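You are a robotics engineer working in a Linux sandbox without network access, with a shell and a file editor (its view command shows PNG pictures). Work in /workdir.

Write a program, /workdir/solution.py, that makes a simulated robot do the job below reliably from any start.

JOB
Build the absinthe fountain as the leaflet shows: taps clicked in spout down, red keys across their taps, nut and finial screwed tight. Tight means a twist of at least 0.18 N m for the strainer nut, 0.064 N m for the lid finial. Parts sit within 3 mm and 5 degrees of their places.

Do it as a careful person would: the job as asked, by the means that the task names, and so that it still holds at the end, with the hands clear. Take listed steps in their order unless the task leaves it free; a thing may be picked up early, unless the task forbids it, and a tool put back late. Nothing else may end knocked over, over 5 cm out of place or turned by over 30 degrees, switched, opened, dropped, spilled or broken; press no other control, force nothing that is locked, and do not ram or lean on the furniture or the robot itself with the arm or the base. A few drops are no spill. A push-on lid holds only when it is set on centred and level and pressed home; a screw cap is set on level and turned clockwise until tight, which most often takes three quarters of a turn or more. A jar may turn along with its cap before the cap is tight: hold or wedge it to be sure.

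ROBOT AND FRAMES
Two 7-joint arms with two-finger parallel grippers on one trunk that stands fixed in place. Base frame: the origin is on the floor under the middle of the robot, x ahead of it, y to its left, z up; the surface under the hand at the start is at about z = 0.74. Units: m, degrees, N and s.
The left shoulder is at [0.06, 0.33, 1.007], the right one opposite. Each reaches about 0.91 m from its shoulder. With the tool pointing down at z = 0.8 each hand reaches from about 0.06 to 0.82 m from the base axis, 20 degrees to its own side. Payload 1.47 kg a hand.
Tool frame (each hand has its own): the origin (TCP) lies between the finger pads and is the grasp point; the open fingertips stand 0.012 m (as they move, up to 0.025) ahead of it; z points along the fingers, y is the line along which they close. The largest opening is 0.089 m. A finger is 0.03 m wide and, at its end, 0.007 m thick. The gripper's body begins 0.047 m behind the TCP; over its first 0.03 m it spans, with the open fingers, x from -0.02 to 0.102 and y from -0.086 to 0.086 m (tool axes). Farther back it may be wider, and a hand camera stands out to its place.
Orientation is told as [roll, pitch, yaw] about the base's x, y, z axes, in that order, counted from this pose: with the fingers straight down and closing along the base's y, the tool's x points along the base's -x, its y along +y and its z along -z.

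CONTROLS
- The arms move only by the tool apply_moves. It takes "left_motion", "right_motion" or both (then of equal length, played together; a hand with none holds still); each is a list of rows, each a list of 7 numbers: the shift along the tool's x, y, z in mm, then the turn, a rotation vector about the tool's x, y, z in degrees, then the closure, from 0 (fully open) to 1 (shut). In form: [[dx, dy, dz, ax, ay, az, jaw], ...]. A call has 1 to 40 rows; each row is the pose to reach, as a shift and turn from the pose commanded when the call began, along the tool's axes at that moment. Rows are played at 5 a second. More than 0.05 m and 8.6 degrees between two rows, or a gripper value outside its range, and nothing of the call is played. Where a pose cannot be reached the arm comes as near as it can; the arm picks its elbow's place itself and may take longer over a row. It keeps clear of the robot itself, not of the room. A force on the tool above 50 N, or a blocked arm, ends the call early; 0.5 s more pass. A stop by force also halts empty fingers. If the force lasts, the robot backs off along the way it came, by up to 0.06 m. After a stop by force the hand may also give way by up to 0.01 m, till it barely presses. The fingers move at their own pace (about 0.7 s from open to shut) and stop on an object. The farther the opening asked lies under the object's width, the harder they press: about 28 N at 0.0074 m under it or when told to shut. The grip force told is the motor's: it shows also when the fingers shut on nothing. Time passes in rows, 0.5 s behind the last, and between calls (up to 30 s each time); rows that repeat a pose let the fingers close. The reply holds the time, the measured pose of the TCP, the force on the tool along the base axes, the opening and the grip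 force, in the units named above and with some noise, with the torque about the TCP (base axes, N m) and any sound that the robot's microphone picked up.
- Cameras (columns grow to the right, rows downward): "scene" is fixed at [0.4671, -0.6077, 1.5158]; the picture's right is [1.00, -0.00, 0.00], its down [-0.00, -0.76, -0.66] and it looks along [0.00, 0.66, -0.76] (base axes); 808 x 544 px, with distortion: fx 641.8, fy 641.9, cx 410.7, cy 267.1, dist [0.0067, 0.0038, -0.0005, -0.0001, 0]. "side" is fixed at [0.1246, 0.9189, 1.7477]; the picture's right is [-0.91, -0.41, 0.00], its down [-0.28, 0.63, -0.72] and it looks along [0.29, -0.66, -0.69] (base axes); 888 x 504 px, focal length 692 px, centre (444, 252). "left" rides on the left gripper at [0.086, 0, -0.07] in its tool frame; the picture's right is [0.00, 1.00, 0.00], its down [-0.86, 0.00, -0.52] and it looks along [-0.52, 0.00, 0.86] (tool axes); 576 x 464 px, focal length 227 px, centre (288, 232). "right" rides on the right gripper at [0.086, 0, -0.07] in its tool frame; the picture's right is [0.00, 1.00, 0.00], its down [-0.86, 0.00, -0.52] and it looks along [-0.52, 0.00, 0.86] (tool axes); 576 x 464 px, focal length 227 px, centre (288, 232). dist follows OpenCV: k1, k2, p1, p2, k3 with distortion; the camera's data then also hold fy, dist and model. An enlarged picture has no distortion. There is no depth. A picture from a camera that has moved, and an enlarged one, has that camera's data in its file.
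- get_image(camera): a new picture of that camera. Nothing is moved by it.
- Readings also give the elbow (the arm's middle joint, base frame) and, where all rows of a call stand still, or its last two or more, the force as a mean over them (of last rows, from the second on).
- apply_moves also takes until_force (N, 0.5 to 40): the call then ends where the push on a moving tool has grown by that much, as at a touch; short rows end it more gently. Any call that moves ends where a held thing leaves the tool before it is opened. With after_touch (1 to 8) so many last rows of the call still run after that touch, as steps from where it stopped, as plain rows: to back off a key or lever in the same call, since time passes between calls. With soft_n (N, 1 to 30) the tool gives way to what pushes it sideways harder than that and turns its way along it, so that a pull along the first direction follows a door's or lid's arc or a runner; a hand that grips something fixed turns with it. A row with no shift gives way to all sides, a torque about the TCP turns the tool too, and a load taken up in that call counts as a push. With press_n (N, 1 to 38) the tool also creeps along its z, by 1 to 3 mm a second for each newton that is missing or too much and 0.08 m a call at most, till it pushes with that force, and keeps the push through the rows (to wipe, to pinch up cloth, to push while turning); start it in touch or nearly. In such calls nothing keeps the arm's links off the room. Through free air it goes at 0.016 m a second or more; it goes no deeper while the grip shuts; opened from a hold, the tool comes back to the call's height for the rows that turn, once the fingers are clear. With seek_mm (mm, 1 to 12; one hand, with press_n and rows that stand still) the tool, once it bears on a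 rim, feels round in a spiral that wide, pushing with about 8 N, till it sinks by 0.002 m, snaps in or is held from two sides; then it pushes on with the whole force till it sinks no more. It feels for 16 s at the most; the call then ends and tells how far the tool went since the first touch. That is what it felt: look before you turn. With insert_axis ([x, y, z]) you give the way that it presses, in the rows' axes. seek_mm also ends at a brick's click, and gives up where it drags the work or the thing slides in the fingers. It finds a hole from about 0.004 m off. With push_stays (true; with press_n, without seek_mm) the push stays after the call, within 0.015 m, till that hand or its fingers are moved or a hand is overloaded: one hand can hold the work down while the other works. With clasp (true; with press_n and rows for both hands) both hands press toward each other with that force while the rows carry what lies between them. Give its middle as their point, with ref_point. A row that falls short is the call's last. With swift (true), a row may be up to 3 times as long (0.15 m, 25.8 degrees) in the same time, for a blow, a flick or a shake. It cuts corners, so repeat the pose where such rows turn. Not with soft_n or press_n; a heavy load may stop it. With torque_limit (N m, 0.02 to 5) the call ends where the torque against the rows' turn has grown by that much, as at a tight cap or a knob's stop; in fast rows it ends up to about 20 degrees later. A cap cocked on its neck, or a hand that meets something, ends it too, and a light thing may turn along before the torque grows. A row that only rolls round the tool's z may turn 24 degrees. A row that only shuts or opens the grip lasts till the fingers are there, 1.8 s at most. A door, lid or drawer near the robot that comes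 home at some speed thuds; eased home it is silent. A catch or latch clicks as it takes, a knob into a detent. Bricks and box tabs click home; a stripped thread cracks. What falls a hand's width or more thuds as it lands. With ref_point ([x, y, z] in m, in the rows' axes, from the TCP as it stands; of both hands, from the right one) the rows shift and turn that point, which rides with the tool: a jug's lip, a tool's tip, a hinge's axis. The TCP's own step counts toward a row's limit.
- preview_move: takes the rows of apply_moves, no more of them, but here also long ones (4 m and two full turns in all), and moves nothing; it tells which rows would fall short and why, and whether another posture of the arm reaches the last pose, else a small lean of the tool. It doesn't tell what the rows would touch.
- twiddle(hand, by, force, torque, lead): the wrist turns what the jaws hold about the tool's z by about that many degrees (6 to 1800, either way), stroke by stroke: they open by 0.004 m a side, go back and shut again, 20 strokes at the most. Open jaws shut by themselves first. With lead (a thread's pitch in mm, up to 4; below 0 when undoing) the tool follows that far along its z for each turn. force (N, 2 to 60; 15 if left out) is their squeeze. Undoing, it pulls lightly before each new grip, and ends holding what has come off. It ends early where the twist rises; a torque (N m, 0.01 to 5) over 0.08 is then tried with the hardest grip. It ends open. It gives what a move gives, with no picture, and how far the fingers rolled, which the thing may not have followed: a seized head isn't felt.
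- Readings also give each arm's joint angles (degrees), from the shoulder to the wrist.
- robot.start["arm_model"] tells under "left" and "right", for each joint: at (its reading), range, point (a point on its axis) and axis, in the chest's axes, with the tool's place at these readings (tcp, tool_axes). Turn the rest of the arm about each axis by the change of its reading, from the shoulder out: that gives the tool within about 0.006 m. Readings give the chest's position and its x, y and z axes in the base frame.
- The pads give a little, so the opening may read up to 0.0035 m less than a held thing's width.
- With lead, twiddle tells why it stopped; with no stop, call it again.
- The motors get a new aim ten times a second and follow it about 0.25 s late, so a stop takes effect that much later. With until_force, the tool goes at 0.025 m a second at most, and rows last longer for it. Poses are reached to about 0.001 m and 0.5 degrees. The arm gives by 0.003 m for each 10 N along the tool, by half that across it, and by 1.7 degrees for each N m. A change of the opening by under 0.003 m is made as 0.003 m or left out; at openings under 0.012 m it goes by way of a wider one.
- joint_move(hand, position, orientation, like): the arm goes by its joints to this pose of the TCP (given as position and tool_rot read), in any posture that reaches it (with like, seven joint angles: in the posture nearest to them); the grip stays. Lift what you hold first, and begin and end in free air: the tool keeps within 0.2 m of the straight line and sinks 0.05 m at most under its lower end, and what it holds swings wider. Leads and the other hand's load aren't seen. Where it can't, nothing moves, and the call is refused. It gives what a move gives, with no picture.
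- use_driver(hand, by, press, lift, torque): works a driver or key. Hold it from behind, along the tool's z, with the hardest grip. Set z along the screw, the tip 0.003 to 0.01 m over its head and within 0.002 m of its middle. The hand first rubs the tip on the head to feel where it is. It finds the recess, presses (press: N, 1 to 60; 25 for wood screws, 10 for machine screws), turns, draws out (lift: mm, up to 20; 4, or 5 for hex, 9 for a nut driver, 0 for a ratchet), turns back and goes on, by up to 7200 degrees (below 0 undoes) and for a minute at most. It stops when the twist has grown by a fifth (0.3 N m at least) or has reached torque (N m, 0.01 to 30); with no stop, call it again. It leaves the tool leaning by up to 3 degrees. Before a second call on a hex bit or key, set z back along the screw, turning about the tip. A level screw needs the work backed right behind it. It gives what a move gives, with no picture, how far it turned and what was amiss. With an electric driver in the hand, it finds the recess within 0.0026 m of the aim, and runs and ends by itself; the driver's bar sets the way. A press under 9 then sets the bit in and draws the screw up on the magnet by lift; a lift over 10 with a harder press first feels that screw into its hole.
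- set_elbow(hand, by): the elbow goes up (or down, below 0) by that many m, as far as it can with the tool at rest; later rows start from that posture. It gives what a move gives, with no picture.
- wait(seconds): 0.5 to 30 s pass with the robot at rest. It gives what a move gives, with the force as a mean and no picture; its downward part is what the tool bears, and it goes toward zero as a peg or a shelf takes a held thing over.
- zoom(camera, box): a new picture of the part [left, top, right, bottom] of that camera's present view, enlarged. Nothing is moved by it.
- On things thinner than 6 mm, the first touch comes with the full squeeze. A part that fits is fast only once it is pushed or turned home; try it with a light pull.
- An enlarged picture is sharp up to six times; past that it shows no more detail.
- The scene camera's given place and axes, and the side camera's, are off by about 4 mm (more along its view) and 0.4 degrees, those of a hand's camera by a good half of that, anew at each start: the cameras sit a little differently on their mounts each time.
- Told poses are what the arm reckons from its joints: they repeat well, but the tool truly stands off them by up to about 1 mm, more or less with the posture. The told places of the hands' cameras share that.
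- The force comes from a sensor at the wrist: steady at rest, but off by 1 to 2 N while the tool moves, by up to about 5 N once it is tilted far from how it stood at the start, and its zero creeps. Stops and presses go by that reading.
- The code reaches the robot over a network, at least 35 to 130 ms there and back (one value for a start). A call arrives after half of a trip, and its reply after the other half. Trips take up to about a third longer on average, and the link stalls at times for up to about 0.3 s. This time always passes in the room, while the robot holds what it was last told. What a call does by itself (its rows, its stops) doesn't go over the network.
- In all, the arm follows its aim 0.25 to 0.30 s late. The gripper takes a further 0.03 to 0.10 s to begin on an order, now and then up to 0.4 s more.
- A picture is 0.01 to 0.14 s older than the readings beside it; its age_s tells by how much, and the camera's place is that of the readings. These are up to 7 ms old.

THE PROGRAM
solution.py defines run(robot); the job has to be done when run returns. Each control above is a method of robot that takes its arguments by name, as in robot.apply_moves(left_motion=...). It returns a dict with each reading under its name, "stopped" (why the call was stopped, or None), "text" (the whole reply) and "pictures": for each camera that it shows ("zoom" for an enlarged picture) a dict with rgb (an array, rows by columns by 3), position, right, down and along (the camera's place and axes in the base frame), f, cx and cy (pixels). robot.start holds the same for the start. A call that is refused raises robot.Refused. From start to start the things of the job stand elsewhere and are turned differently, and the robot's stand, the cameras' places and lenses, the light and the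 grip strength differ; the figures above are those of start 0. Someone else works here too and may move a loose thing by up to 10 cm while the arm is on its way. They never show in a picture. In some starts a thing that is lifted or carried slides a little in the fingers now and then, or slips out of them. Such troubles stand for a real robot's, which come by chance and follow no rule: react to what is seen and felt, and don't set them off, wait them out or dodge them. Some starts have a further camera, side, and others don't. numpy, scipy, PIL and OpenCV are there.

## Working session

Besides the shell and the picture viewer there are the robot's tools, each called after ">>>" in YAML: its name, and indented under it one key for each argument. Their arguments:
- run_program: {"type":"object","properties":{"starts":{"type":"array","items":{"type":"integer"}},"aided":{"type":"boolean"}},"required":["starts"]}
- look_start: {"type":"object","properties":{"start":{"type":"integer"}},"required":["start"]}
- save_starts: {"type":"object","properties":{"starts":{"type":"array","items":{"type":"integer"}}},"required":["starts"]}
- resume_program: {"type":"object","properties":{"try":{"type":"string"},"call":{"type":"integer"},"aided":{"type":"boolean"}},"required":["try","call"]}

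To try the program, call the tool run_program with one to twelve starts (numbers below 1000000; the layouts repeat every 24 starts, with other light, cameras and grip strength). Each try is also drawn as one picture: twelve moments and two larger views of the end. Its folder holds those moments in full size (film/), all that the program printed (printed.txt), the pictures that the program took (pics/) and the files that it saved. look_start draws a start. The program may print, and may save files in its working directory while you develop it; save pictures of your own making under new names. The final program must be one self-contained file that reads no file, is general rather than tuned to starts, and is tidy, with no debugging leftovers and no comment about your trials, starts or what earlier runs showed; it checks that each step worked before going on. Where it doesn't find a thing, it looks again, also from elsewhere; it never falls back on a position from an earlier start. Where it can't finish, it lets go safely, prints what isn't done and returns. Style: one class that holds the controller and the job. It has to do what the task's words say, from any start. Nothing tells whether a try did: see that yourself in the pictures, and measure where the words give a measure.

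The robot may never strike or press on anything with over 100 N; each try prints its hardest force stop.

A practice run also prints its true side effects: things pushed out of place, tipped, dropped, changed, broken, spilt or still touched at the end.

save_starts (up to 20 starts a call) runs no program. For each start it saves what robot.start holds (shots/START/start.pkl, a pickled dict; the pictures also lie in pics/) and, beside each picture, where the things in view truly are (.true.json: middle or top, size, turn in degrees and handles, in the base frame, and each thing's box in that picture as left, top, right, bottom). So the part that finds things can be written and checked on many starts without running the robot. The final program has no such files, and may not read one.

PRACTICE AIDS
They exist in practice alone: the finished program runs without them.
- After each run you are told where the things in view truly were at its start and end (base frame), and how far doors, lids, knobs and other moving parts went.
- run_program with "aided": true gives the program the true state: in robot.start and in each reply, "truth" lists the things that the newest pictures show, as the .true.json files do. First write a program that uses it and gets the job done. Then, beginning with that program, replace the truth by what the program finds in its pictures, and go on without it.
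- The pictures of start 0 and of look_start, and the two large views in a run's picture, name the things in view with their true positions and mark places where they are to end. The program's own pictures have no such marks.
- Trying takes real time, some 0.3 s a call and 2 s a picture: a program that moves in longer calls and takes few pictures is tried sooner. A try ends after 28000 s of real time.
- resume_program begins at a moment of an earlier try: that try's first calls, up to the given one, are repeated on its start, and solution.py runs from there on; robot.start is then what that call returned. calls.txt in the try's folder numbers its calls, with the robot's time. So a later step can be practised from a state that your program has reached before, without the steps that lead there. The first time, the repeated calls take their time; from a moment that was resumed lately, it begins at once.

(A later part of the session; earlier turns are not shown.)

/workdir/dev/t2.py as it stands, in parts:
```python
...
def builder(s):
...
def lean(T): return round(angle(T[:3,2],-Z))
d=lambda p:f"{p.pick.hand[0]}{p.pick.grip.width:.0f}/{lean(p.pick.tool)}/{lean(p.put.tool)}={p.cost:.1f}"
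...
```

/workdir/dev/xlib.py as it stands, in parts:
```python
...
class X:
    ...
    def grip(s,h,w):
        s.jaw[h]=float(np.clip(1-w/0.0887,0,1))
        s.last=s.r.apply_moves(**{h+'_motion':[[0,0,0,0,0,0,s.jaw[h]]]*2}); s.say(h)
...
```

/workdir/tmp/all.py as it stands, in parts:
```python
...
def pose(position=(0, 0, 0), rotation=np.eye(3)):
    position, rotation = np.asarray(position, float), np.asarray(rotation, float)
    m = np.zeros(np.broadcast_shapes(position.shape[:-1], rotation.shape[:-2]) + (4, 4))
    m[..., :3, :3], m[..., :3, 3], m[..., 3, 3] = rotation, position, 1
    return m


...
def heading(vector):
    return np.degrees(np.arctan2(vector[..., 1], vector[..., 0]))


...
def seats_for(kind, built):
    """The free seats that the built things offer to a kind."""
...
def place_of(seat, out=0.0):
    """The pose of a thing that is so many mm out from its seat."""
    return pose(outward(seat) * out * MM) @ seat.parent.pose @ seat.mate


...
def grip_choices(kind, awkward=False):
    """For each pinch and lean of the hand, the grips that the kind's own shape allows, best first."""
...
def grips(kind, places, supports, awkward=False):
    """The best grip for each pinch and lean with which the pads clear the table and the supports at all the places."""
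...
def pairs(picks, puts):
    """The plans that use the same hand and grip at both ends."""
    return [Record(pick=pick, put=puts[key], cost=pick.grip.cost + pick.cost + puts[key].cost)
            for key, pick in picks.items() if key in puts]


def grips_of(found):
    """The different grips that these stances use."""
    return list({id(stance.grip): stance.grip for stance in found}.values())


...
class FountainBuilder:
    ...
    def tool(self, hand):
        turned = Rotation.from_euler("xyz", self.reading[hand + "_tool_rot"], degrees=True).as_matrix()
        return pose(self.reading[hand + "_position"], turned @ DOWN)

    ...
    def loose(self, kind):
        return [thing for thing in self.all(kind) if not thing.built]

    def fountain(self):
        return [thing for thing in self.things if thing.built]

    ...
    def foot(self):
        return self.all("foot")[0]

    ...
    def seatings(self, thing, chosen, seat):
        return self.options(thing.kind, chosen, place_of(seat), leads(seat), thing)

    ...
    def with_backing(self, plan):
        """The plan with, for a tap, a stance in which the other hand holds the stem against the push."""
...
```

```bash
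cd /workdir/dev && cat > ../tmp/k3.py <<'EOF'
import sys; sys.path.insert(0,'/workdir/dev')
from t2 import *
b=builder(3); b.foot.pose=pose(b.foot.pose[:3,3]); b.foot.built=True
for k in ('sleeve','hub'):
    t=b.loose(k)[0]; seat=seats_for(k,b.fountain())[0]; t.pose=place_of(seat); t.built=True; t.done=True; t.seat=seat
taps=b.loose('tap')
picks=[b.picks(t) for t in taps]; chosen=grips_of(s for f in picks for s in f.values())
seat=seats_for('tap',b.fountain())[0]
puts=b.seatings(taps[0],chosen,seat)
for i in range(4):
    pl=pairs(picks[i],puts); pl.sort(key=lambda p:p.cost)
    for p in pl: p.thing,p.seat=taps[0],seat
    print(i,len(picks[i]),[(d(p),round(heading(p.put.tool[:3,0])),bool(b.with_backing(p))) for p in pl])
allg=[c.grips[0] for c in grip_choices('tap')]
puts=b.seatings(taps[0],allg,seat)
print([(p.hand[0],p.grip.width,lean(p.tool),round(heading(p.tool[:3,0])),round(p.cost,1),bool(b.with_backing(Record(thing=taps[0],seat=seat,put=p,cost=0)))) for p in puts.values()])
EOF
python3 ../tmp/k3.py; for s in 1 6 8 11; do grep "take tap\|survey" ../runs/043_start$s/log.txt | head -7 | cut -c1-110; done
```

```text
0 79 [('r6/20/20=3.4', 0, True), ('r6/25/25=3.6', 0, True), ('l6/25/25=3.6', 0, True), ('l6/20/20=3.6', 0, True), ('l6/30/30=3.8', 0, False), ('r6/30/30=3.9', 0, False), ('r6/15/15=4.1', 0, True), ('r6/15/15=4.3', 180, False), ('r6/20/20=4.7', 180, False), ('l6/20/20=4.9', 180, False), ('l6/35/35=5.2', 0, False), ('r6/35/35=5.2', 0, False)]
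1 79 [('r6/20/20=3.5', 0, True), ('l6/25/25=3.6', 0, True), ('l6/20/20=3.6', 0, True), ('r6/25/25=3.6', 0, True), ('l6/30/30=3.8', 0, False), ('r6/30/30=3.9', 0, False), ('r6/15/15=4.1', 0, True), ('r6/15/15=4.3', 180, False), ('r6/20/20=4.8', 180, False), ('l6/20/20=4.9', 180, False), ('l6/35/35=5.2', 0, False), ('r6/35/35=5.3', 0, False)]
2 77 [('r6/20/20=3.5', 0, True), ('l6/25/25=3.6', 0, True), ('r6/25/25=3.7', 0, True), ('l6/20/20=3.7', 0, True), ('l6/30/30=3.9', 0, False), ('r6/30/30=4.0', 0, False), ('r6/15/15=4.2', 0, True), ('r6/15/15=4.4', 180, False), ('l6/20/20=4.8', 180, False), ('r6/20/20=4.9', 180, False), ('l6/35/35=5.2', 0, False), ('r6/35/35=5.6', 0, False)]
3 76 [('r6/20/20=3.6', 0, True), ('l6/25/25=3.7', 0, True), ('l6/20/20=3.8', 0, True), ('l6/30/30=4.0', 0, False), ('r6/25/25=4.0', 0, True), ('r6/15/15=4.3', 0, True), ('r6/15/15=4.5', 180, False), ('l6/20/20=4.8', 180, False), ('r6/20/20=5.0', 180, False), ('r6/30/30=5.1', 0, False), ('l6/35/35=5.3', 0, False)]
[('l', 6, 20, 0, np.float64(1.4), True), ('l', 6, 25, 0, np.float64(1.2), True), ('l', 6, 30, 0, np.float64(1.2), False), ('l', 6, 35, 0, np.float64(2.0), False), ('l', 6, 20, 180, np.float64(2.7), False), ('r', 6, 15, 0, np.float64(1.7), True), ('r', 6, 20, 0, np.float64(1.2), True), ('r', 6, 25, 0, np.float64(1.1), True), ('r', 6, 30, 0, np.float64(1.2), False), ('r', 6, 35, 0, np.float64(2.0), False), ('r', 6, 20, 180, np.float64(2.5), False), ('r', 6, 15, 180, np.float64(1.9), False)]
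   survey foot(621,-60,0;0.58) bowl(625,91,0;0.46) lid(631,268,0;0.67) sleeve(759,-152,0;0.52) hub(516,-190,0;
   survey foot(621,-61,0;0.58) bowl(625,91,0;0.47) lid(631,268,0;0.70) sleeve(535,181,0;0.57) hub(516,-190,0;0
== take tap at [0.408 0.098 0.764] w=6 right lean 15 cost 1.8 -> right lean 15 cost 1.1 
== take tap at [0.409 0.046 0.764] w=6 left lean 20 cost 1.9 -> left lean 20 cost 1.0 
== take tap at [0.406 0.046 0.809] w=6 held -> left lean 20 cost 0.9 
   survey foot(622,-63,0;0.58) bowl(625,91,0;0.44) lid(631,268,0;0.67) nut(783,-49,88;0.55) key(526,-257,0;0.5
== take tap at [0.408 0.15  0.764] w=6 left lean 0 cost 1.5 -> left lean 0 cost 1.0 
   survey foot(721,-61,0;0.62) bowl(815,166,0;0.50) lid(652,278,0;0.68) sleeve(590,-310,0;0.60) hub(656,103,0;
== take tap at [0.53  0.004 0.765] w=6 right lean 25 cost 1.9 -> right lean 25 cost 1.7 
== take tap at [0.522 0.055 0.765] w=6 left lean 25 cost 1.6 -> left lean 25 cost 1.2 
   survey foot(689,-67,0;0.62) bowl(815,166,0;0.59) lid(651,278,0;0.74) nut(646,-198,88;0.68) key(847,-221,0;0
== take tap at [0.514 0.107 0.763] w=6 right lean 25 cost 1.8 -> right lean 25 cost 1.1 
== take tap at [0.506 0.158 0.763] w=6 left lean 20 cost 1.9 -> left lean 20 cost 1.0 
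   survey foot(688,-66,0;0.62) bowl(815,166,0;0.53) lid(651,278,0;0.73) nut(646,-198,88;0.65) key(847,-221,0;0
   survey foot(621,89,0;0.60) bowl(686,292,0;0.39) lid(547,247,0;0.71) sleeve(638,-28,0;0.59) hub(635,-117,0;0
== take tap at [0.401 0.166 0.768] w=6 left lean 15 cost 1.8 -> left lean 15 cost 1.0 
== take tap at [0.403 0.269 0.768] w=6 left lean 0 cost 1.9 -> left lean 0 cost 0.8 
== take tap at [0.402 0.217 0.768] w=6 right lean 15 cost 1.8 -> right lean 15 cost 1.0 
== take tap at [0.404 0.321 0.768] w=6 right lean 35 cost 2.0 -> right lean 35 cost 1.2 
   survey foot(622,89,0;0.60) bowl(687,291,0;0.49) lid(547,247,0;0.71) nut(738,11,88;0.63) key(525,-82,0;0.54)
== take tap at [0.405 0.321 0.768] w=6 right lean 35 cost 2.0 -> right lean 35 cost 1.2 
   survey foot(722,89,0;0.62) bowl(817,344,0;0.32) lid(673,284,0;0.68) sleeve(725,-58,0;0.65) hub(607,17,0;0.5
== take tap at [0.513 0.176 0.763] w=6 left lean 25 cost 1.7 -> left lean 25 cost 1.4 
== take tap at [0.516 0.123 0.763] w=6 right lean 30 cost 1.9 -> right lean 30 cost 1.3 
   survey foot(687,88,0;0.62) bowl(818,344,0;0.37) lid(673,284,0;0.71) nut(782,-119,88;0.67) key(858,15,0;0.57
== take tap at [0.51  0.228 0.762] w=6 left lean 0 cost 1.5 -> left lean 0 cost 0.9 
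== take tap at [0.507 0.28  0.762] w=6 left lean 20 cost 2.2 -> left lean 20 cost 0.9 
   survey foot(686,88,0;0.62) bowl(818,345,0;0.38) lid(673,284,0;0.72) nut(781,-118,88;0.62) key(857,15,0;0.62
```

```bash
cd /workdir; ls; wc -l src/*; ls runs | tail -5; head -c 600 solution.py
```

```text
__pycache__
bak
dev
pics
runs
shots
solution.py
src
start0
tmp
   252 src/a_geometry.py
   126 src/b_robot.py
   153 src/c_parts.py
   145 src/d_vision.py
   217 src/d_wide.py
   229 src/e_planning.py
   201 src/f_builder.py
   234 src/g_looking.py
   260 src/h_handling.py
   183 src/i_seating.py
   160 src/j_job.py
  2160 total
047_start8
048_start8
049_start8
050_start8
051_start8
"""Builds the absinthe fountain with two arms, guided by the hand cameras and the wrist forces."""
from collections import Counter
from contextlib import contextmanager
from functools import lru_cache
from itertools import product
from types import SimpleNamespace as Record

import cv2
import numpy as np
from scipy import ndimage
from scipy.optimize import linear_sum_assignment
from scipy.sparse.csgraph import dijkstra
from scipy.spatial import cKDTree
from scipy.spatial.transform import Rotation

MM = 0.001
X, Y, Z = np.eye(3)
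TABLE = 0.74


# -------------------------------------------------
```

>>> run_program:
  starts: [0,2,3,5]

```text
start 0: the program ran to its end; ended at 3039 s after 1521 calls; force stops 0; side effects: none; picture: runs/052_start0/film.png
truly, at the start (base frame, m): stem sleeve middle [0.747, 0.102, 0.79], turned -127.0 degrees; tap hub middle [0.734, -0.205, 0.755], turned 86.0 degrees; tap key middle [0.484, -0.231, 0.756], turned -24.0 degrees; tap key middle [0.375, -0.135, 0.756], turned 171.0 degrees; tap key middle [0.716, 0.025, 0.756], turned 16.0 degrees; tap key middle [0.496, 0.023, 0.756], turned -84.0 degrees; bowl seal middle [0.542, -0.246, 0.744], turned -179.0 degrees; fountain bowl middle [0.7, 0.233, 0.782], turned -132.0 degrees; fountain lid middle [0.547, 0.33, 0.765], turned 90.0 degrees; drip tap middle [0.418, 0.281, 0.761], turned -84.0 degrees; drip tap middle [0.424, 0.229, 0.761], turned -84.0 degrees; drip tap middle [0.429, 0.177, 0.761], turned -84.0 degrees; drip tap middle [0.434, 0.126, 0.761], turned -84.0 degrees; strainer nut middle [0.523, -0.067, 0.752], turned -173.0 degrees; lid finial middle [0.653, -0.169, 0.751], turned 165.0 degrees; tap holder middle [0.432, 0.204, 0.748], turned -84.0 degrees
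truly, at the end (base frame, m): stem sleeve middle [0.62, 0.04, 0.83], turned -136.0 degrees; tap hub middle [0.62, 0.041, 0.895], turned 2.0 degrees; tap key middle [0.549, 0.038, 0.906], turned -86.0 degrees; tap key middle [0.618, 0.111, 0.906], turned 1.0 degrees; tap key middle [0.623, -0.031, 0.906], turned 3.0 degrees; tap key middle [0.691, 0.043, 0.906], turned -90.0 degrees; bowl seal middle [0.621, 0.041, 0.914], turned 8.0 degrees; fountain bowl middle [0.621, 0.041, 0.961], turned -179.0 degrees; fountain lid middle [0.623, 0.041, 1.022], turned 49.0 degrees; drip tap middle [0.622, -0.019, 0.889], turned 2.0 degrees; drip tap middle [0.618, 0.1, 0.889], turned -178.0 degrees; drip tap middle [0.561, 0.039, 0.889], turned -88.0 degrees; drip tap middle [0.68, 0.042, 0.889], turned 92.0 degrees; strainer nut middle [0.62, 0.04, 0.957], turned 8.0 degrees; lid finial middle [0.623, 0.041, 1.053], turned -127.0 degrees; carrying post middle [0.42, 0.485, 0.825], turned 90.0 degrees
220 s: the sleeve sits: 0.2 mm, 0.3 degrees
332 s: the hub is off its seat: 1.3 mm, 3.2 degrees
359 s: the hub is off its seat: 1.6 mm, 3.1 degrees
400 s: the hub sits: 1.0 mm, 0.4 degrees
573 s: the tap sits: 1.0 mm, 0.3 degrees
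705 s: the tap sits: 0.4 mm, 0.7 degrees
831 s: the tap sits: 1.5 mm, 0.1 degrees
965 s: the tap sits: 0.8 mm, 0.7 degrees
1042 s: the key is off its seat: 0.5 mm, 3.7 degrees
1068 s: the key is off its seat: 1.2 mm, 4.4 degrees
1119 s: the key sits: 1.4 mm, 1.5 degrees
1206 s: the key sits: 0.4 mm, 0.7 degrees
1305 s: the key sits: 1.0 mm, 2.5 degrees
1385 s: the key is off its seat: 0.7 mm, 3.0 degrees
1412 s: the key sits: 0.7 mm, 1.0 degrees
1441 s: the right hand closed to 0 mm instead of 42
1696 s: the seal sits: 0.7 mm, 0.5 degrees
1780 s: the bowl sits: 1.8 mm, 0.3 degrees
2130 s: the nut is tight at 0.42 N m
2144 s: the nut sits: 1.6 mm, 0.6 degrees
2264 s: the lid sits: 1.2 mm, 0.1 degrees
2472 s: the finial is tight at 0.17 N m
2489 s: the finial sits: 0.2 mm, 0.2 degrees
2562 s: the key is off its seat: 0.7 mm, 6.2 degrees
2612 s: the key sits: 0.8 mm, 0.5 degrees
2644 s: the key sits: 0.3 mm, 1.6 degrees
2676 s: the key is off its seat: 0.6 mm, 5.4 degrees
2725 s: the key sits: 0.4 mm, 0.8 degrees
2753 s: the key is off its seat: 1.2 mm, 3.8 degrees
2767 s: no hand can get at the key
2893 s: the key is off its seat: 0.4 mm, 6.0 degrees
2906 s: no hand can get at the key
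3024 s: the key sits: 0.1 mm, 2.0 degrees
3039 s: the fountain is built
calls 1521 real 3978 cpu 936

start 2: the program ran to its end; ended at 3001 s after 1590 calls; force stops 0; side effects: none; picture: runs/052_start2/film.png
truly, at the start (base frame, m): stem sleeve middle [0.806, -0.034, 0.79], turned 6.0 degrees; tap hub middle [0.645, -0.215, 0.755], turned -131.0 degrees; tap key middle [0.646, -0.287, 0.756], turned 138.0 degrees; tap key middle [0.514, -0.349, 0.756], turned 62.0 degrees; tap key middle [0.788, -0.09, 0.756], turned 0.0 degrees; tap key middle [0.425, -0.217, 0.756], turned 164.0 degrees; bowl seal middle [0.77, -0.292, 0.744], turned -82.0 degrees; fountain bowl middle [0.734, 0.113, 0.782], turned -141.0 degrees; fountain lid middle [0.683, 0.269, 0.765], turned -89.0 degrees; drip tap middle [0.469, 0.175, 0.761], turned -81.0 degrees; drip tap middle [0.477, 0.123, 0.761], turned -81.0 degrees; drip tap middle [0.485, 0.072, 0.761], turned -81.0 degrees; drip tap middle [0.492, 0.02, 0.761], turned -81.0 degrees; strainer nut middle [0.545, -0.157, 0.752], turned -152.0 degrees; lid finial middle [0.731, -0.218, 0.751], turned -39.0 degrees; key holder middle [0.47, -0.195, 0.748], turned -90.0 degrees
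truly, at the end (base frame, m): stem sleeve middle [0.671, -0.06, 0.83], turned 15.0 degrees; tap hub middle [0.671, -0.059, 0.895], turned 179.0 degrees; tap key middle [0.742, -0.061, 0.906], turned 89.0 degrees; tap key middle [0.67, -0.13, 0.906], turned -2.0 degrees; tap key middle [0.673, 0.012, 0.906], turned 0.0 degrees; tap key middle [0.6, -0.058, 0.906], turned -95.0 degrees; bowl seal middle [0.671, -0.059, 0.914], turned -73.0 degrees; fountain bowl middle [0.672, -0.059, 0.961], turned -175.0 degrees; fountain lid middle [0.673, -0.058, 1.022], turned -130.0 degrees; drip tap middle [0.672, 0.0, 0.889], turned 179.0 degrees; drip tap middle [0.612, -0.058, 0.889], turned -91.0 degrees; drip tap middle [0.731, -0.06, 0.889], turned 89.0 degrees; drip tap middle [0.67, -0.118, 0.889], turned -1.0 degrees; strainer nut middle [0.671, -0.059, 0.957], turned 0.0 degrees; lid finial middle [0.673, -0.058, 1.053], turned 166.0 degrees; carrying post middle [0.47, 0.385, 0.825], turned 90.0 degrees
210 s: the sleeve sits: 0.8 mm, 0.4 degrees
319 s: the hub sits: 2.0 mm, 0.2 degrees
434 s: the left hand met something before it could grip
540 s: the tap sits: 0.8 mm, 0.5 degrees
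765 s: the tap sits: 0.6 mm, 0.4 degrees
892 s: the tap sits: 0.7 mm, 0.5 degrees
1006 s: the tap sits: 0.5 mm, 0.8 degrees
1088 s: the key is off its seat: 0.8 mm, 6.2 degrees
1114 s: the key is off its seat: 0.8 mm, 6.2 degrees
1161 s: the key is off its seat: 0.4 mm, 3.6 degrees
1209 s: the key sits: 1.7 mm, 2.2 degrees
1304 s: the key is off its seat: 0.6 mm, 6.7 degrees
1329 s: the key is off its seat: 0.5 mm, 3.9 degrees
1376 s: the key sits: 0.7 mm, 1.3 degrees
1448 s: the key sits: 0.6 mm, 0.9 degrees
1521 s: the key is off its seat: 1.5 mm, 7.8 degrees
1547 s: the key is off its seat: 1.6 mm, 8.0 degrees
1594 s: the key sits: 1.2 mm, 2.3 degrees
1672 s: the seal sits: 1.2 mm, 0.3 degrees
1696 s: the bowl isn't where it was
1977 s: the bowl sits: 1.1 mm, 0.3 degrees
2311 s: the nut is tight at 0.27 N m
2324 s: the nut sits: 1.9 mm, 0.4 degrees
2448 s: the lid sits: 1.3 mm, 0.1 degrees
2790 s: the finial is tight at 0.22 N m
2803 s: the finial sits: 0.2 mm, 0.8 degrees
2890 s: the key sits: 2.6 mm, 0.6 degrees
2926 s: the key sits: 0.4 mm, 1.9 degrees
2957 s: the key sits: 2.2 mm, 2.6 degrees
2986 s: the key sits: 0.8 mm, 2.9 degrees
3001 s: the fountain is built
calls 1590 real 4326 cpu 795

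start 3: the program ran to its end; ended at 2754 s after 1456 calls; force stops 0; side effects: none; picture: runs/052_start3/film.png
truly, at the start (base frame, m): stem sleeve middle [0.698, 0.091, 0.79], turned 7.0 degrees; tap hub middle [0.724, -0.171, 0.755], turned 164.0 degrees; tap key middle [0.376, -0.33, 0.756], turned 42.0 degrees; tap key middle [0.469, -0.325, 0.756], turned 162.0 degrees; tap key middle [0.5, -0.055, 0.756], turned 6.0 degrees; tap key middle [0.471, -0.204, 0.756], turned -47.0 degrees; bowl seal middle [0.769, -0.275, 0.744], turned 27.0 degrees; fountain bowl middle [0.71, 0.189, 0.782], turned 90.0 degrees; fountain lid middle [0.567, 0.194, 0.765], turned 78.0 degrees; drip tap middle [0.412, 0.195, 0.761], turned -86.0 degrees; drip tap middle [0.416, 0.143, 0.761], turned -86.0 degrees; drip tap middle [0.42, 0.091, 0.761], turned -86.0 degrees; drip tap middle [0.423, 0.04, 0.761], turned -86.0 degrees; strainer nut middle [0.578, -0.238, 0.752], turned -43.0 degrees; lid finial middle [0.494, -0.15, 0.751], turned 78.0 degrees; tap holder middle [0.424, 0.118, 0.748], turned -86.0 degrees
truly, at the end (base frame, m): stem sleeve middle [0.621, -0.01, 0.83], turned -17.0 degrees; tap hub middle [0.621, -0.01, 0.895], turned 89.0 degrees; tap key middle [0.692, -0.012, 0.906], turned -92.0 degrees; tap key middle [0.549, -0.009, 0.906], turned -90.0 degrees; tap key middle [0.622, 0.061, 0.906], turned -1.0 degrees; tap key middle [0.62, -0.081, 0.906], turned 179.0 degrees; bowl seal middle [0.62, -0.01, 0.914], turned 87.0 degrees; fountain bowl middle [0.621, -0.01, 0.961], turned 78.0 degrees; fountain lid middle [0.62, -0.011, 1.022], turned 45.0 degrees; drip tap middle [0.619, -0.069, 0.889], turned -1.0 degrees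; drip tap middle [0.622, 0.05, 0.889], turned 179.0 degrees; drip tap middle [0.68, -0.011, 0.889], turned 89.0 degrees; drip tap middle [0.561, -0.009, 0.889], turned -91.0 degrees; strainer nut middle [0.62, -0.01, 0.957], turned 149.0 degrees; lid finial middle [0.62, -0.011, 1.053], turned -136.0 degrees; carrying post middle [0.42, 0.435, 0.825], turned 90.0 degrees
213 s: the sleeve sits: 0.4 mm, 0.2 degrees
334 s: no way for the left arm
448 s: the hub is off its seat: 3.1 mm, 0.5 degrees
487 s: the hub is off its seat: 3.2 mm, 0.5 degrees
531 s: the hub sits: 1.9 mm, 0.5 degrees
669 s: the tap sits: 1.0 mm, 0.7 degrees
792 s: the tap sits: 0.9 mm, 0.6 degrees
916 s: the tap is off its seat: 4.3 mm, 0.2 degrees
940 s: the tap sits: 1.0 mm, 0.7 degrees
1060 s: the tap sits: 0.4 mm, 0.5 degrees
1126 s: the key is off its seat: 2.9 mm, 4.0 degrees
1153 s: the key is off its seat: 3.0 mm, 4.2 degrees
1202 s: the key is off its seat: 0.8 mm, 4.0 degrees
1245 s: the key sits: 1.4 mm, 1.9 degrees
1320 s: the key sits: 0.8 mm, 2.4 degrees
1403 s: the key is off its seat: 0.6 mm, 3.9 degrees
1427 s: the key sits: 0.6 mm, 1.0 degrees
1505 s: the key is off its seat: 0.9 mm, 5.9 degrees
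1527 s: the key is off its seat: 1.3 mm, 5.8 degrees
1568 s: the key sits: 0.5 mm, 2.1 degrees
1650 s: the seal sits: 1.0 mm, 0.2 degrees
1730 s: the bowl sits: 0.2 mm, 0.1 degrees
1862 s: the nut isn't seen in the hand as it should be
2226 s: the nut is tight at 0.29 N m
2256 s: the nut sits: 1.3 mm, 0.3 degrees
2366 s: the lid sits: 0.8 mm, 0.4 degrees
2570 s: the finial is tight at 0.15 N m
2586 s: the finial sits: 0.3 mm, 0.2 degrees
2657 s: the key sits: 1.6 mm, 3.0 degrees
2686 s: the key sits: 1.0 mm, 2.3 degrees
2713 s: the key sits: 0.7 mm, 1.7 degrees
2741 s: the key sits: 0.4 mm, 1.8 degrees
2754 s: the fountain is built
calls 1456 real 3599 cpu 793

start 5: the program ran to its end; ended at 2544 s after 1311 calls; force stops 0; side effects: none; picture: runs/052_start5/film.png
truly, at the start (base frame, m): stem sleeve middle [0.673, -0.183, 0.79], turned 62.0 degrees; tap hub middle [0.597, -0.207, 0.755], turned -15.0 degrees; tap key middle [0.494, -0.158, 0.756], turned 42.0 degrees; tap key middle [0.48, -0.241, 0.756], turned 44.0 degrees; tap key middle [0.552, 0.034, 0.756], turned 92.0 degrees; tap key middle [0.731, -0.113, 0.756], turned -43.0 degrees; bowl seal middle [0.697, -0.291, 0.744], turned 127.0 degrees; fountain bowl middle [0.671, 0.088, 0.782], turned 2.0 degrees; fountain lid middle [0.645, 0.223, 0.765], turned -92.0 degrees; drip tap middle [0.416, 0.201, 0.761], turned -84.0 degrees; drip tap middle [0.422, 0.149, 0.761], turned -84.0 degrees; drip tap middle [0.427, 0.098, 0.761], turned -84.0 degrees; drip tap middle [0.433, 0.046, 0.761], turned -84.0 degrees; strainer nut middle [0.408, -0.358, 0.752], turned -116.0 degrees; lid finial middle [0.731, -0.036, 0.751], turned -169.0 degrees; tap holder middle [0.43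, 0.124, 0.748], turned -84.0 degrees
truly, at the end (base frame, m): stem sleeve middle [0.617, -0.053, 0.83], turned 70.0 degrees; tap hub middle [0.616, -0.054, 0.895], turned -97.0 degrees; tap key middle [0.546, -0.044, 0.906], turned -97.0 degrees; tap key middle [0.608, -0.124, 0.906], turned -7.0 degrees; tap key middle [0.687, -0.063, 0.906], turned 83.0 degrees; tap key middle [0.626, 0.017, 0.906], turned -7.0 degrees; bowl seal middle [0.617, -0.054, 0.914], turned -148.0 degrees; fountain bowl middle [0.616, -0.054, 0.961], turned -16.0 degrees; fountain lid middle [0.616, -0.055, 1.022], turned -109.0 degrees; drip tap middle [0.558, -0.046, 0.889], turned -97.0 degrees; drip tap middle [0.624, 0.005, 0.889], turned 173.0 degrees; drip tap middle [0.675, -0.061, 0.889], turned 83.0 degrees; drip tap middle [0.609, -0.113, 0.889], turned -7.0 degrees; strainer nut middle [0.616, -0.054, 0.957], turned -65.0 degrees; lid finial middle [0.616, -0.055, 1.053], turned 157.0 degrees; carrying post middle [0.42, 0.385, 0.825], turned 90.0 degrees
301 s: the sleeve sits: 1.3 mm, 0.3 degrees
398 s: the hub sits: 0.4 mm, 0.1 degrees
534 s: the tap sits: 1.8 mm, 0.8 degrees
671 s: the tap sits: 1.0 mm, 0.3 degrees
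789 s: the tap is off its seat: 3.8 mm, 0.2 degrees
813 s: the tap sits: 0.5 mm, 0.6 degrees
936 s: the tap sits: 0.7 mm, 0.2 degrees
1013 s: the key sits: 0.3 mm, 1.4 degrees
1104 s: the key sits: 0.5 mm, 1.1 degrees
1189 s: the key is off its seat: 0.7 mm, 7.2 degrees
1217 s: the key is off its seat: 0.5 mm, 5.2 degrees
1265 s: the key sits: 0.2 mm, 0.7 degrees
1340 s: the key is off its seat: 0.9 mm, 5.1 degrees
1364 s: the key is off its seat: 0.8 mm, 4.5 degrees
1411 s: the key is off its seat: 0.4 mm, 3.9 degrees
1458 s: the key sits: 0.5 mm, 0.7 degrees
1534 s: the seal sits: 1.0 mm, 0.3 degrees
1616 s: the bowl sits: 1.0 mm, 0.1 degrees
1960 s: the nut is tight at 0.27 N m
1974 s: the nut sits: 0.9 mm, 0.3 degrees
2090 s: the lid sits: 0.9 mm, 0.0 degrees
2305 s: the finial is tight at 0.23 N m
2324 s: the finial sits: 0.4 mm, 0.2 degrees
2391 s: the key is off its seat: 0.6 mm, 3.6 degrees
2442 s: the key sits: 0.3 mm, 1.6 degrees
2473 s: the key sits: 1.1 mm, 1.8 degrees
2501 s: the key sits: 0.4 mm, 2.7 degrees
2526 s: the key sits: 0.7 mm, 1.8 degrees
2544 s: the fountain is built
calls 1311 real 3364 cpu 632
```

View /workdir/runs/052_start5/film.png

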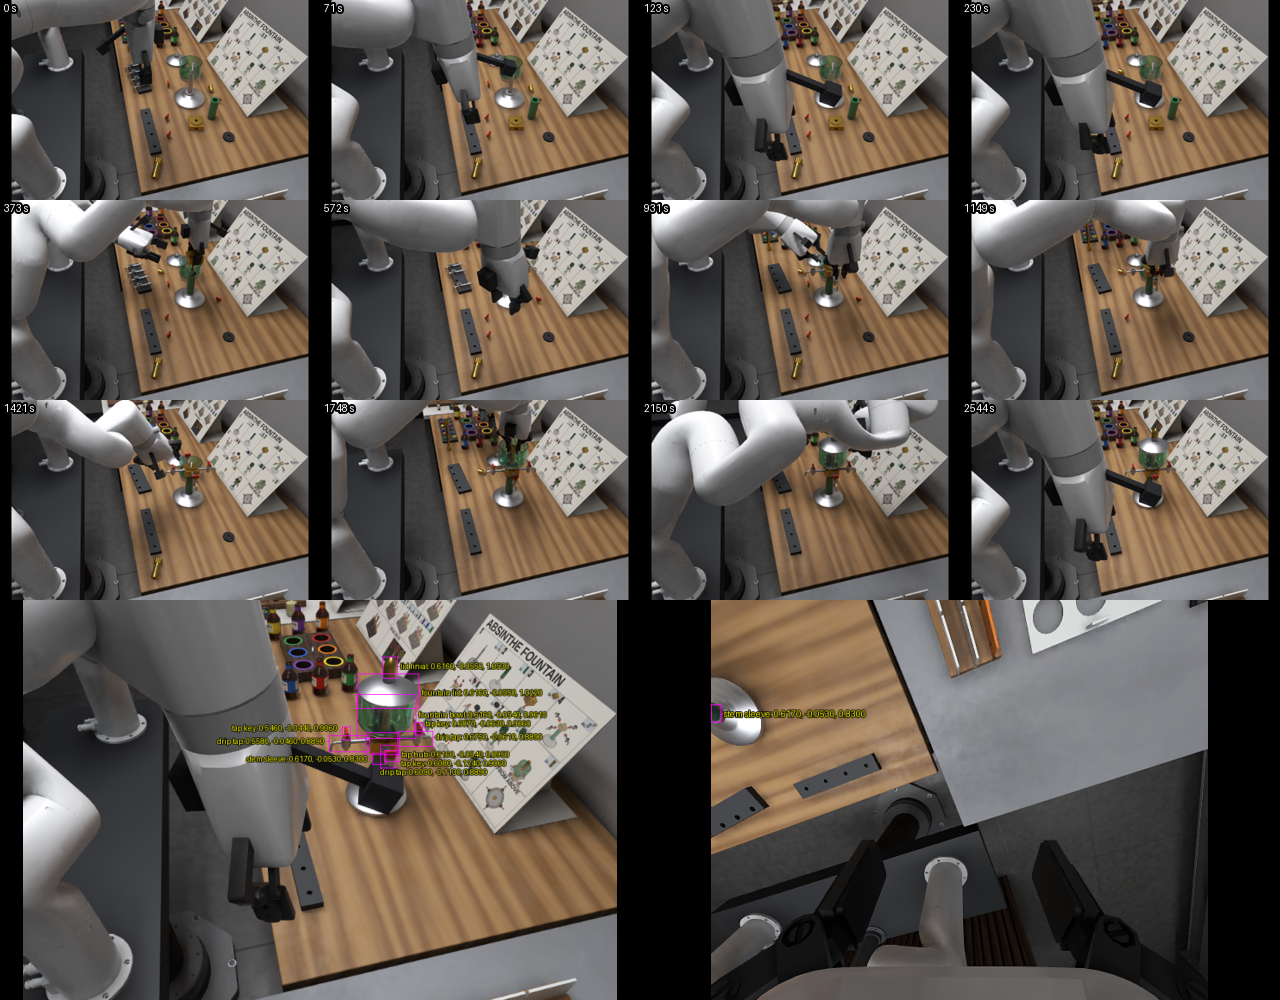

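```bash
cd /workdir; cp solution.py bak/solution_052.py; mkdir -p bak/src_052; cp src/* bak/src_052/; ls runs/052_start5 | head -30; grep -h "^==\|inspect\|foot" runs/052_start5/log.txt | cut -c1-200 | head -120
```

```text
calls.txt
film
film.png
log.txt
m0043_01_foot.jpg
m0043_01_foot.pkl
m0043_02_foot.jpg
m0043_02_foot.pkl
m0043_03_foot.jpg
m0043_03_foot.pkl
m0043_04_foot.jpg
m0043_04_foot.pkl
m0043_05_foot.jpg
m0043_05_foot.pkl
m0043_06_foot.jpg
m0043_06_foot.pkl
m0082_07_finial.jpg
m0082_07_finial.pkl
m0082_08_finial.jpg
m0082_08_finial.pkl
m0082_09_finial.jpg
m0082_09_finial.pkl
m0097_10_finial.jpg
m0097_10_finial.pkl
m0112_11_sleeve.jpg
m0112_11_sleeve.pkl
m0131_12_sleeve.jpg
m0131_12_sleeve.pkl
m0143_13_foot.jpg
m0143_13_foot.pkl
== step sleeve at call 0 clock 0.0 real 0 cpu 1
   survey foot(622,-61,0;0.63) bowl(672,88,0;0.53) lid(647,223,0;0.68) sleeve(674,-183,0;0.58) hub(598,-208,0;0.59) nut(392,-391,88;0.51) key(495,-158,0;0.56) key(732,-114,0;0.53) key(552,34,0;0.47) k
   m0043_01_foot q=0.72/645 d=[0.0,-0.1,0.0] r=[0.0,0.0,18.4]
   m0043_02_foot q=0.71/628 d=[0.7,-0.0,-0.4] r=[0.0,0.0,4.6]
   m0043_03_foot q=0.71/626 d=[0.3,0.0,-0.2] r=[0.0,0.0,-8.9]
   m0043_04_foot q=0.71/643 d=[0.3,0.1,-0.2] r=[0.0,0.0,-22.2]
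   m0043_05_foot q=0.60/640 d=[0.4,-0.0,-0.2] r=[0.0,0.0,-5.4]
   m0043_06_foot q=0.62/643 d=[-0.1,-0.0,-0.1] r=[0.0,0.0,10.3]
== step sleeve at call 43 clock 83.8 real 151 cpu 53
== take finial at [ 0.737 -0.02   0.753] w=23 right lean 10 cost 2.7 -> right lean 10 cost 1.8 STOPOVER
== take sleeve at [ 0.674 -0.183  0.74 ] w=31.6 right lean 50 cost 1.4 -> right lean 50 cost 1.1 
   m0143_13_foot q=0.61/854 d=[1.2,0.7,-1.0] r=[0.0,0.0,-0.1] q=0.72/414 d=[0.2,-0.3,-1.8] r=[-0.0,-0.1,0.6]
   inspect sleeve [0.7 1.  0. ] [ 0.3 -0.   0.5]
== #143 301s the sleeve sits: 1.3 mm, 0.3 degrees
== step hub at call 143 clock 300.7 real 368 cpu 112
== take hub at [ 0.598 -0.208  0.738] w=54 right lean 0 cost 1.3 -> right lean 0 cost 0.9 
   m0197_17_foot q=0.58/301 d=[-0.1,-0.5,-0.2] r=[0.0,0.0,-0.1] q=0.79/832 d=[-0.6,-0.4,-1.6] r=[-0.2,-0.2,-0.1]
   inspect hub [ 0.3 -0.  -0.3] [0.1 0.  0. ]
== #197 398s the hub sits: 0.4 mm, 0.1 degrees
== step tap at call 197 clock 398.0 real 472 cpu 131
== take tap at [0.417 0.096 0.764] w=6 right lean 15 cost 1.8 -> right lean 15 cost 1.1 
   m0247_21_foot q=0.63/44 d=[-1.2,0.0,-0.1] r=[0.0,0.0,0.0]
   m0277_22_foot q=0.73/1221 d=[-3.4,1.0,-3.2] r=[0.0,0.0,-0.0] q=0.61/364 d=[-1.3,-0.1,-3.7] r=[-0.0,0.2,-0.7]
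   inspect tap [-1.3  1.2 -0.3] [-0.1 -0.2 -0.8]
== #277 534s the tap sits: 1.8 mm, 0.8 degrees
== step tap at call 277 clock 534.0 real 636 cpu 162
== take tap at [0.406 0.199 0.765] w=6 right lean 25 cost 1.8 -> right lean 25 cost 1.1 
   m0319_26_foot q=0.54/46 d=[0.1,0.8,0.0] r=[0.0,0.0,0.0]
   m0352_27_foot q=0.69/613 d=[2.4,1.1,1.0] r=[0.0,0.0,1.0] q=0.69/438 d=[-2.4,0.4,1.2] r=[-0.1,-0.6,0.7]
   inspect tap [-1.   0.2  0. ] [-0.2 -0.2 -0. ]
== #352 671s the tap sits: 1.0 mm, 0.3 degrees
== step tap at call 352 clock 671.2 real 803 cpu 194
== take tap at [0.411 0.148 0.762] w=6 left lean 5 cost 1.5 -> left lean 5 cost 1.0 
   m0388_31_foot q=0.58/43 d=[-10.1,6.0,-0.1] r=[0.0,0.0,0.0]
   m0425_32_foot q=0.53/776 d=[-1.6,4.4,0.3] r=[0.0,0.0,-3.9] q=0.76/271 d=[-0.2,4.4,3.3] r=[-0.0,0.0,-3.4]
   inspect tap [ 0.  -3.6  1.3] [-0.1  0.2 -0.1]
== #425 789s the tap is off its seat: 3.8 mm, 0.2 degrees
== step tap at call 425 clock 789.1 real 962 cpu 215
   m0439_33_foot q=0.63/1432 d=[-3.8,-0.0,0.4] r=[0.0,0.0,-0.2] q=0.60/382 d=[0.2,0.0,-1.2] r=[-0.4,0.5,-0.2]
   inspect tap [-0.3  0.2 -0.3] [-0.5 -0.3 -0.2]
== #439 813s the tap sits: 0.5 mm, 0.6 degrees
== step tap at call 439 clock 813.1 real 979 cpu 218
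== take tap at [0.423 0.044 0.764] w=6 right lean 0 cost 1.5 -> right lean 0 cost 0.8 
   m0474_37_foot q=0.61/132 d=[2.3,0.1,-3.2] r=[0.0,0.0,0.0]
   m0509_38_foot q=0.60/1785 d=[1.0,0.1,1.0] r=[0.0,0.0,-0.7] q=0.75/334 d=[0.1,-1.3,1.7] r=[0.2,0.1,-0.5]
   inspect tap [-0.6  0.2  0.3] [ 0.2 -0.1  0.1]
== #509 936s the tap sits: 0.7 mm, 0.2 degrees
== step key at call 509 clock 935.9 real 1136 cpu 240
== take key at [ 0.732 -0.114  0.74 ] w=22.6 right lean 20 cost 1.9 -> right lean 20 cost 1.1 
   inspect key [-0.1  0.2 -0.2] [ 1.1 -0.7 -0.6]
== #553 1013s the key sits: 0.3 mm, 1.4 degrees
== step key at call 553 clock 1013.1 real 1201 cpu 257
== take key at [0.552 0.034 0.742] w=22.6 right lean 30 cost 1.4 -> right lean 30 cost 1.2 
   inspect key [ 0.1 -0.1  0.5] [-1.1  0.2  0. ]
== #601 1104s the key sits: 0.5 mm, 1.1 degrees
== step key at call 601 clock 1103.9 real 1288 cpu 279
== take key at [ 0.481 -0.242  0.742] w=22.6 right lean 10 cost 1.0 -> right lean 10 cost 1.0 
   inspect key [ 0.  -0.7  0.1] [-1.3 -0.2 -7.1]
== #647 1189s the key is off its seat: 0.7 mm, 7.2 degrees
== step key at call 647 clock 1188.8 real 1364 cpu 298
   inspect key [ 0.  -0.4  0.1] [-0.9 -0.7 -5.1]
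== #659 1217s the key is off its seat: 0.5 mm, 5.2 degrees
   inspect key [0.  0.  0.2] [ 0.7 -0.1  0.1]
== #684 1265s the key sits: 0.2 mm, 0.7 degrees
== step key at call 684 clock 1265.0 real 1428 cpu 316
== take key at [ 0.495 -0.158  0.739] w=22.6 right lean 0 cost 1.0 -> right lean 0 cost 0.9 
   inspect key [ 0.2  0.9 -0.2] [0.4 0.5 5.1]
== #724 1340s the key is off its seat: 0.9 mm, 5.1 degrees
== step key at call 724 clock 1339.9 real 1496 cpu 331
   inspect key [-0.5  0.6 -0.1] [-0.3  2.   4.1]
== #736 1364s the key is off its seat: 0.8 mm, 4.5 degrees
   inspect key [-0.2 -0.  -0.4] [-0.3  0.4 -3.8]
== #761 1411s the key is off its seat: 0.4 mm, 3.9 degrees
   inspect key [ 0.3 -0.2 -0.3] [-0.4  0.5 -0.1]
== #786 1458s the key sits: 0.5 mm, 0.7 degrees
== step seal at call 786 clock 1458.1 real 1606 cpu 351
== take seal at [ 0.698 -0.291  0.742] w=42 right lean 0 cost 1.4 -> right lean 0 cost 1.1 
   m0827_41_foot q=0.60/1595 d=[1.6,0.7,-0.2] r=[0.0,0.0,0.1] q=0.82/159 d=[1.2,-0.1,0.6] r=[-0.0,0.4,0.3]
   inspect seal [-0.2  0.9 -0.4] [-0.1 -0.3  0.1]
== #827 1534s the seal sits: 1.0 mm, 0.3 degrees
== step bowl at call 827 clock 1534.4 real 1688 cpu 358
== take bowl at [0.672 0.088 0.739] w=5.5 left lean 20 cost 1.1 -> left lean 20 cost 0.8 
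   m0868_44_foot q=0.46/4105 d=[-1.2,-0.5,2.0] r=[0.0,0.0,-0.1] q=0.75/627 d=[-1.3,-1.0,-0.7] r=[0.3,0.2,0.6]
   inspect bowl [ 0.1  0.2 -1. ] [0.1 0.1 0.8]
== #868 1616s the bowl sits: 1.0 mm, 0.1 degrees
== step nut at call 868 clock 1616.3 real 1791 cpu 385
== take nut at [ 0.392 -0.391  0.753] w=25.6 right lean 38 cost 1.9 -> right lean 50 cost 1.4 STOPOVER
== take nut at [ 0.535 -0.25   0.74 ] w=25.6 right lean 10 cost 0.9 -> right lean 10 cost 0.9 
== step nut at call 941 clock 1761.8 real 1953 cpu 410
== turning right lean 10 arc 30..-90 cost 4.2
   m0954_50_foot q=0.50/2000 d=[-0.3,-1.3,-1.6] r=[0.0,0.0,0.0] q=0.65/287 d=[-1.0,-0.9,-1.9] r=[0.1,0.5,-0.5]
   inspect nut [-0.   0.2  7.1] [-0.   0.6 -0.4]
== #1038 1960s the nut is tight at 0.27 N m
   m1047_51_foot q=0.46/2053 d=[-0.2,0.3,-0.8] r=[0.0,0.0,-0.3] q=0.66/301 d=[-1.6,-0.8,-4.2] r=[-0.3,-0.4,-0.4]
   inspect nut [-0.2  0.1 -0.9] [-0.3  0.1 -0.4]
== #1047 1974s the nut sits: 0.9 mm, 0.3 degrees
   m1054_52_foot q=0.49/5746 d=[1.5,0.1,3.3] r=[0.0,0.0,31.1]
   m1054_53_foot q=0.51/5738 d=[1.3,-0.0,3.3] r=[0.0,0.0,15.2]
   m1054_54_foot q=0.51/5740 d=[1.2,-0.0,3.3] r=[0.0,0.0,0.2]
   m1054_55_foot q=0.51/5740 d=[1.2,-0.0,3.3] r=[0.0,0.0,-14.7]
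   m1054_56_foot q=0.51/5741 d=[1.2,0.0,3.4] r=[0.0,0.0,-29.7]
   m1054_57_foot q=0.35/5622 d=[1.6,-0.2,3.1] r=[0.0,0.0,-1.8]
== step lid at call 1054 clock 1988.5 real 2429 cpu 490
== take lid at [0.647 0.223 0.739] w=22 left lean 20 cost 1.6 -> left lean 20 cost 0.9 
   m1094_60_foot q=0.50/591 d=[0.6,1.1,-0.1] r=[0.0,0.0,0.3] q=0.85/746 d=[0.2,0.2,-0.0] r=[-0.2,0.0,-0.4]
   inspect lid [ 0.1  0.9 -0.2] [-0.  -0.  -0.6]
== #1094 2090s the lid sits: 0.9 mm, 0.0 degrees
== step finial at call 1094 clock 2090.2 real 2521 cpu 508
== take finial at [0.532 0.148 0.754] w=23 left lean 20 cost 2.5 -> left lean 80 cost 1.9 
== step finial at call 1135 clock 2168.5 real 2627 cpu 517
== turning right lean 10 arc 40..-80 cost 5.9
   m1149_63_foot q=0.86/375 d=[-0.4,0.3,-1.2] r=[0.0,0.0,-0.7] q=0.86/195 d=[-0.3,0.1,-3.0] r=[0.1,0.2,0.1]
   inspect finial [-0.  -0.   3.2] [ 0.  -0.3  0.7]
== #1203 2305s the finial is tight at 0.23 N m
   m1215_64_foot q=0.82/517 d=[0.4,-2.5,-0.1] r=[0.0,0.0,1.5] q=0.85/184 d=[-1.1,-0.5,-0.9] r=[-0.0,0.2,0.4]
   inspect finial [-0.1 -0.   0.4] [-0.1 -0.2 -0.4]
== #1215 2324s the finial sits: 0.4 mm, 0.2 degrees
   m1224_65_foot q=0.53/3596 d=[4.9,0.8,-0.6] r=[0.0,0.0,28.4]
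   m1224_66_foot q=0.55/3676 d=[1.4,2.2,1.5] r=[0.0,0.0,13.5]
   m1224_67_foot q=0.55/3678 d=[1.4,2.2,1.5] r=[0.0,0.0,-1.5]
```

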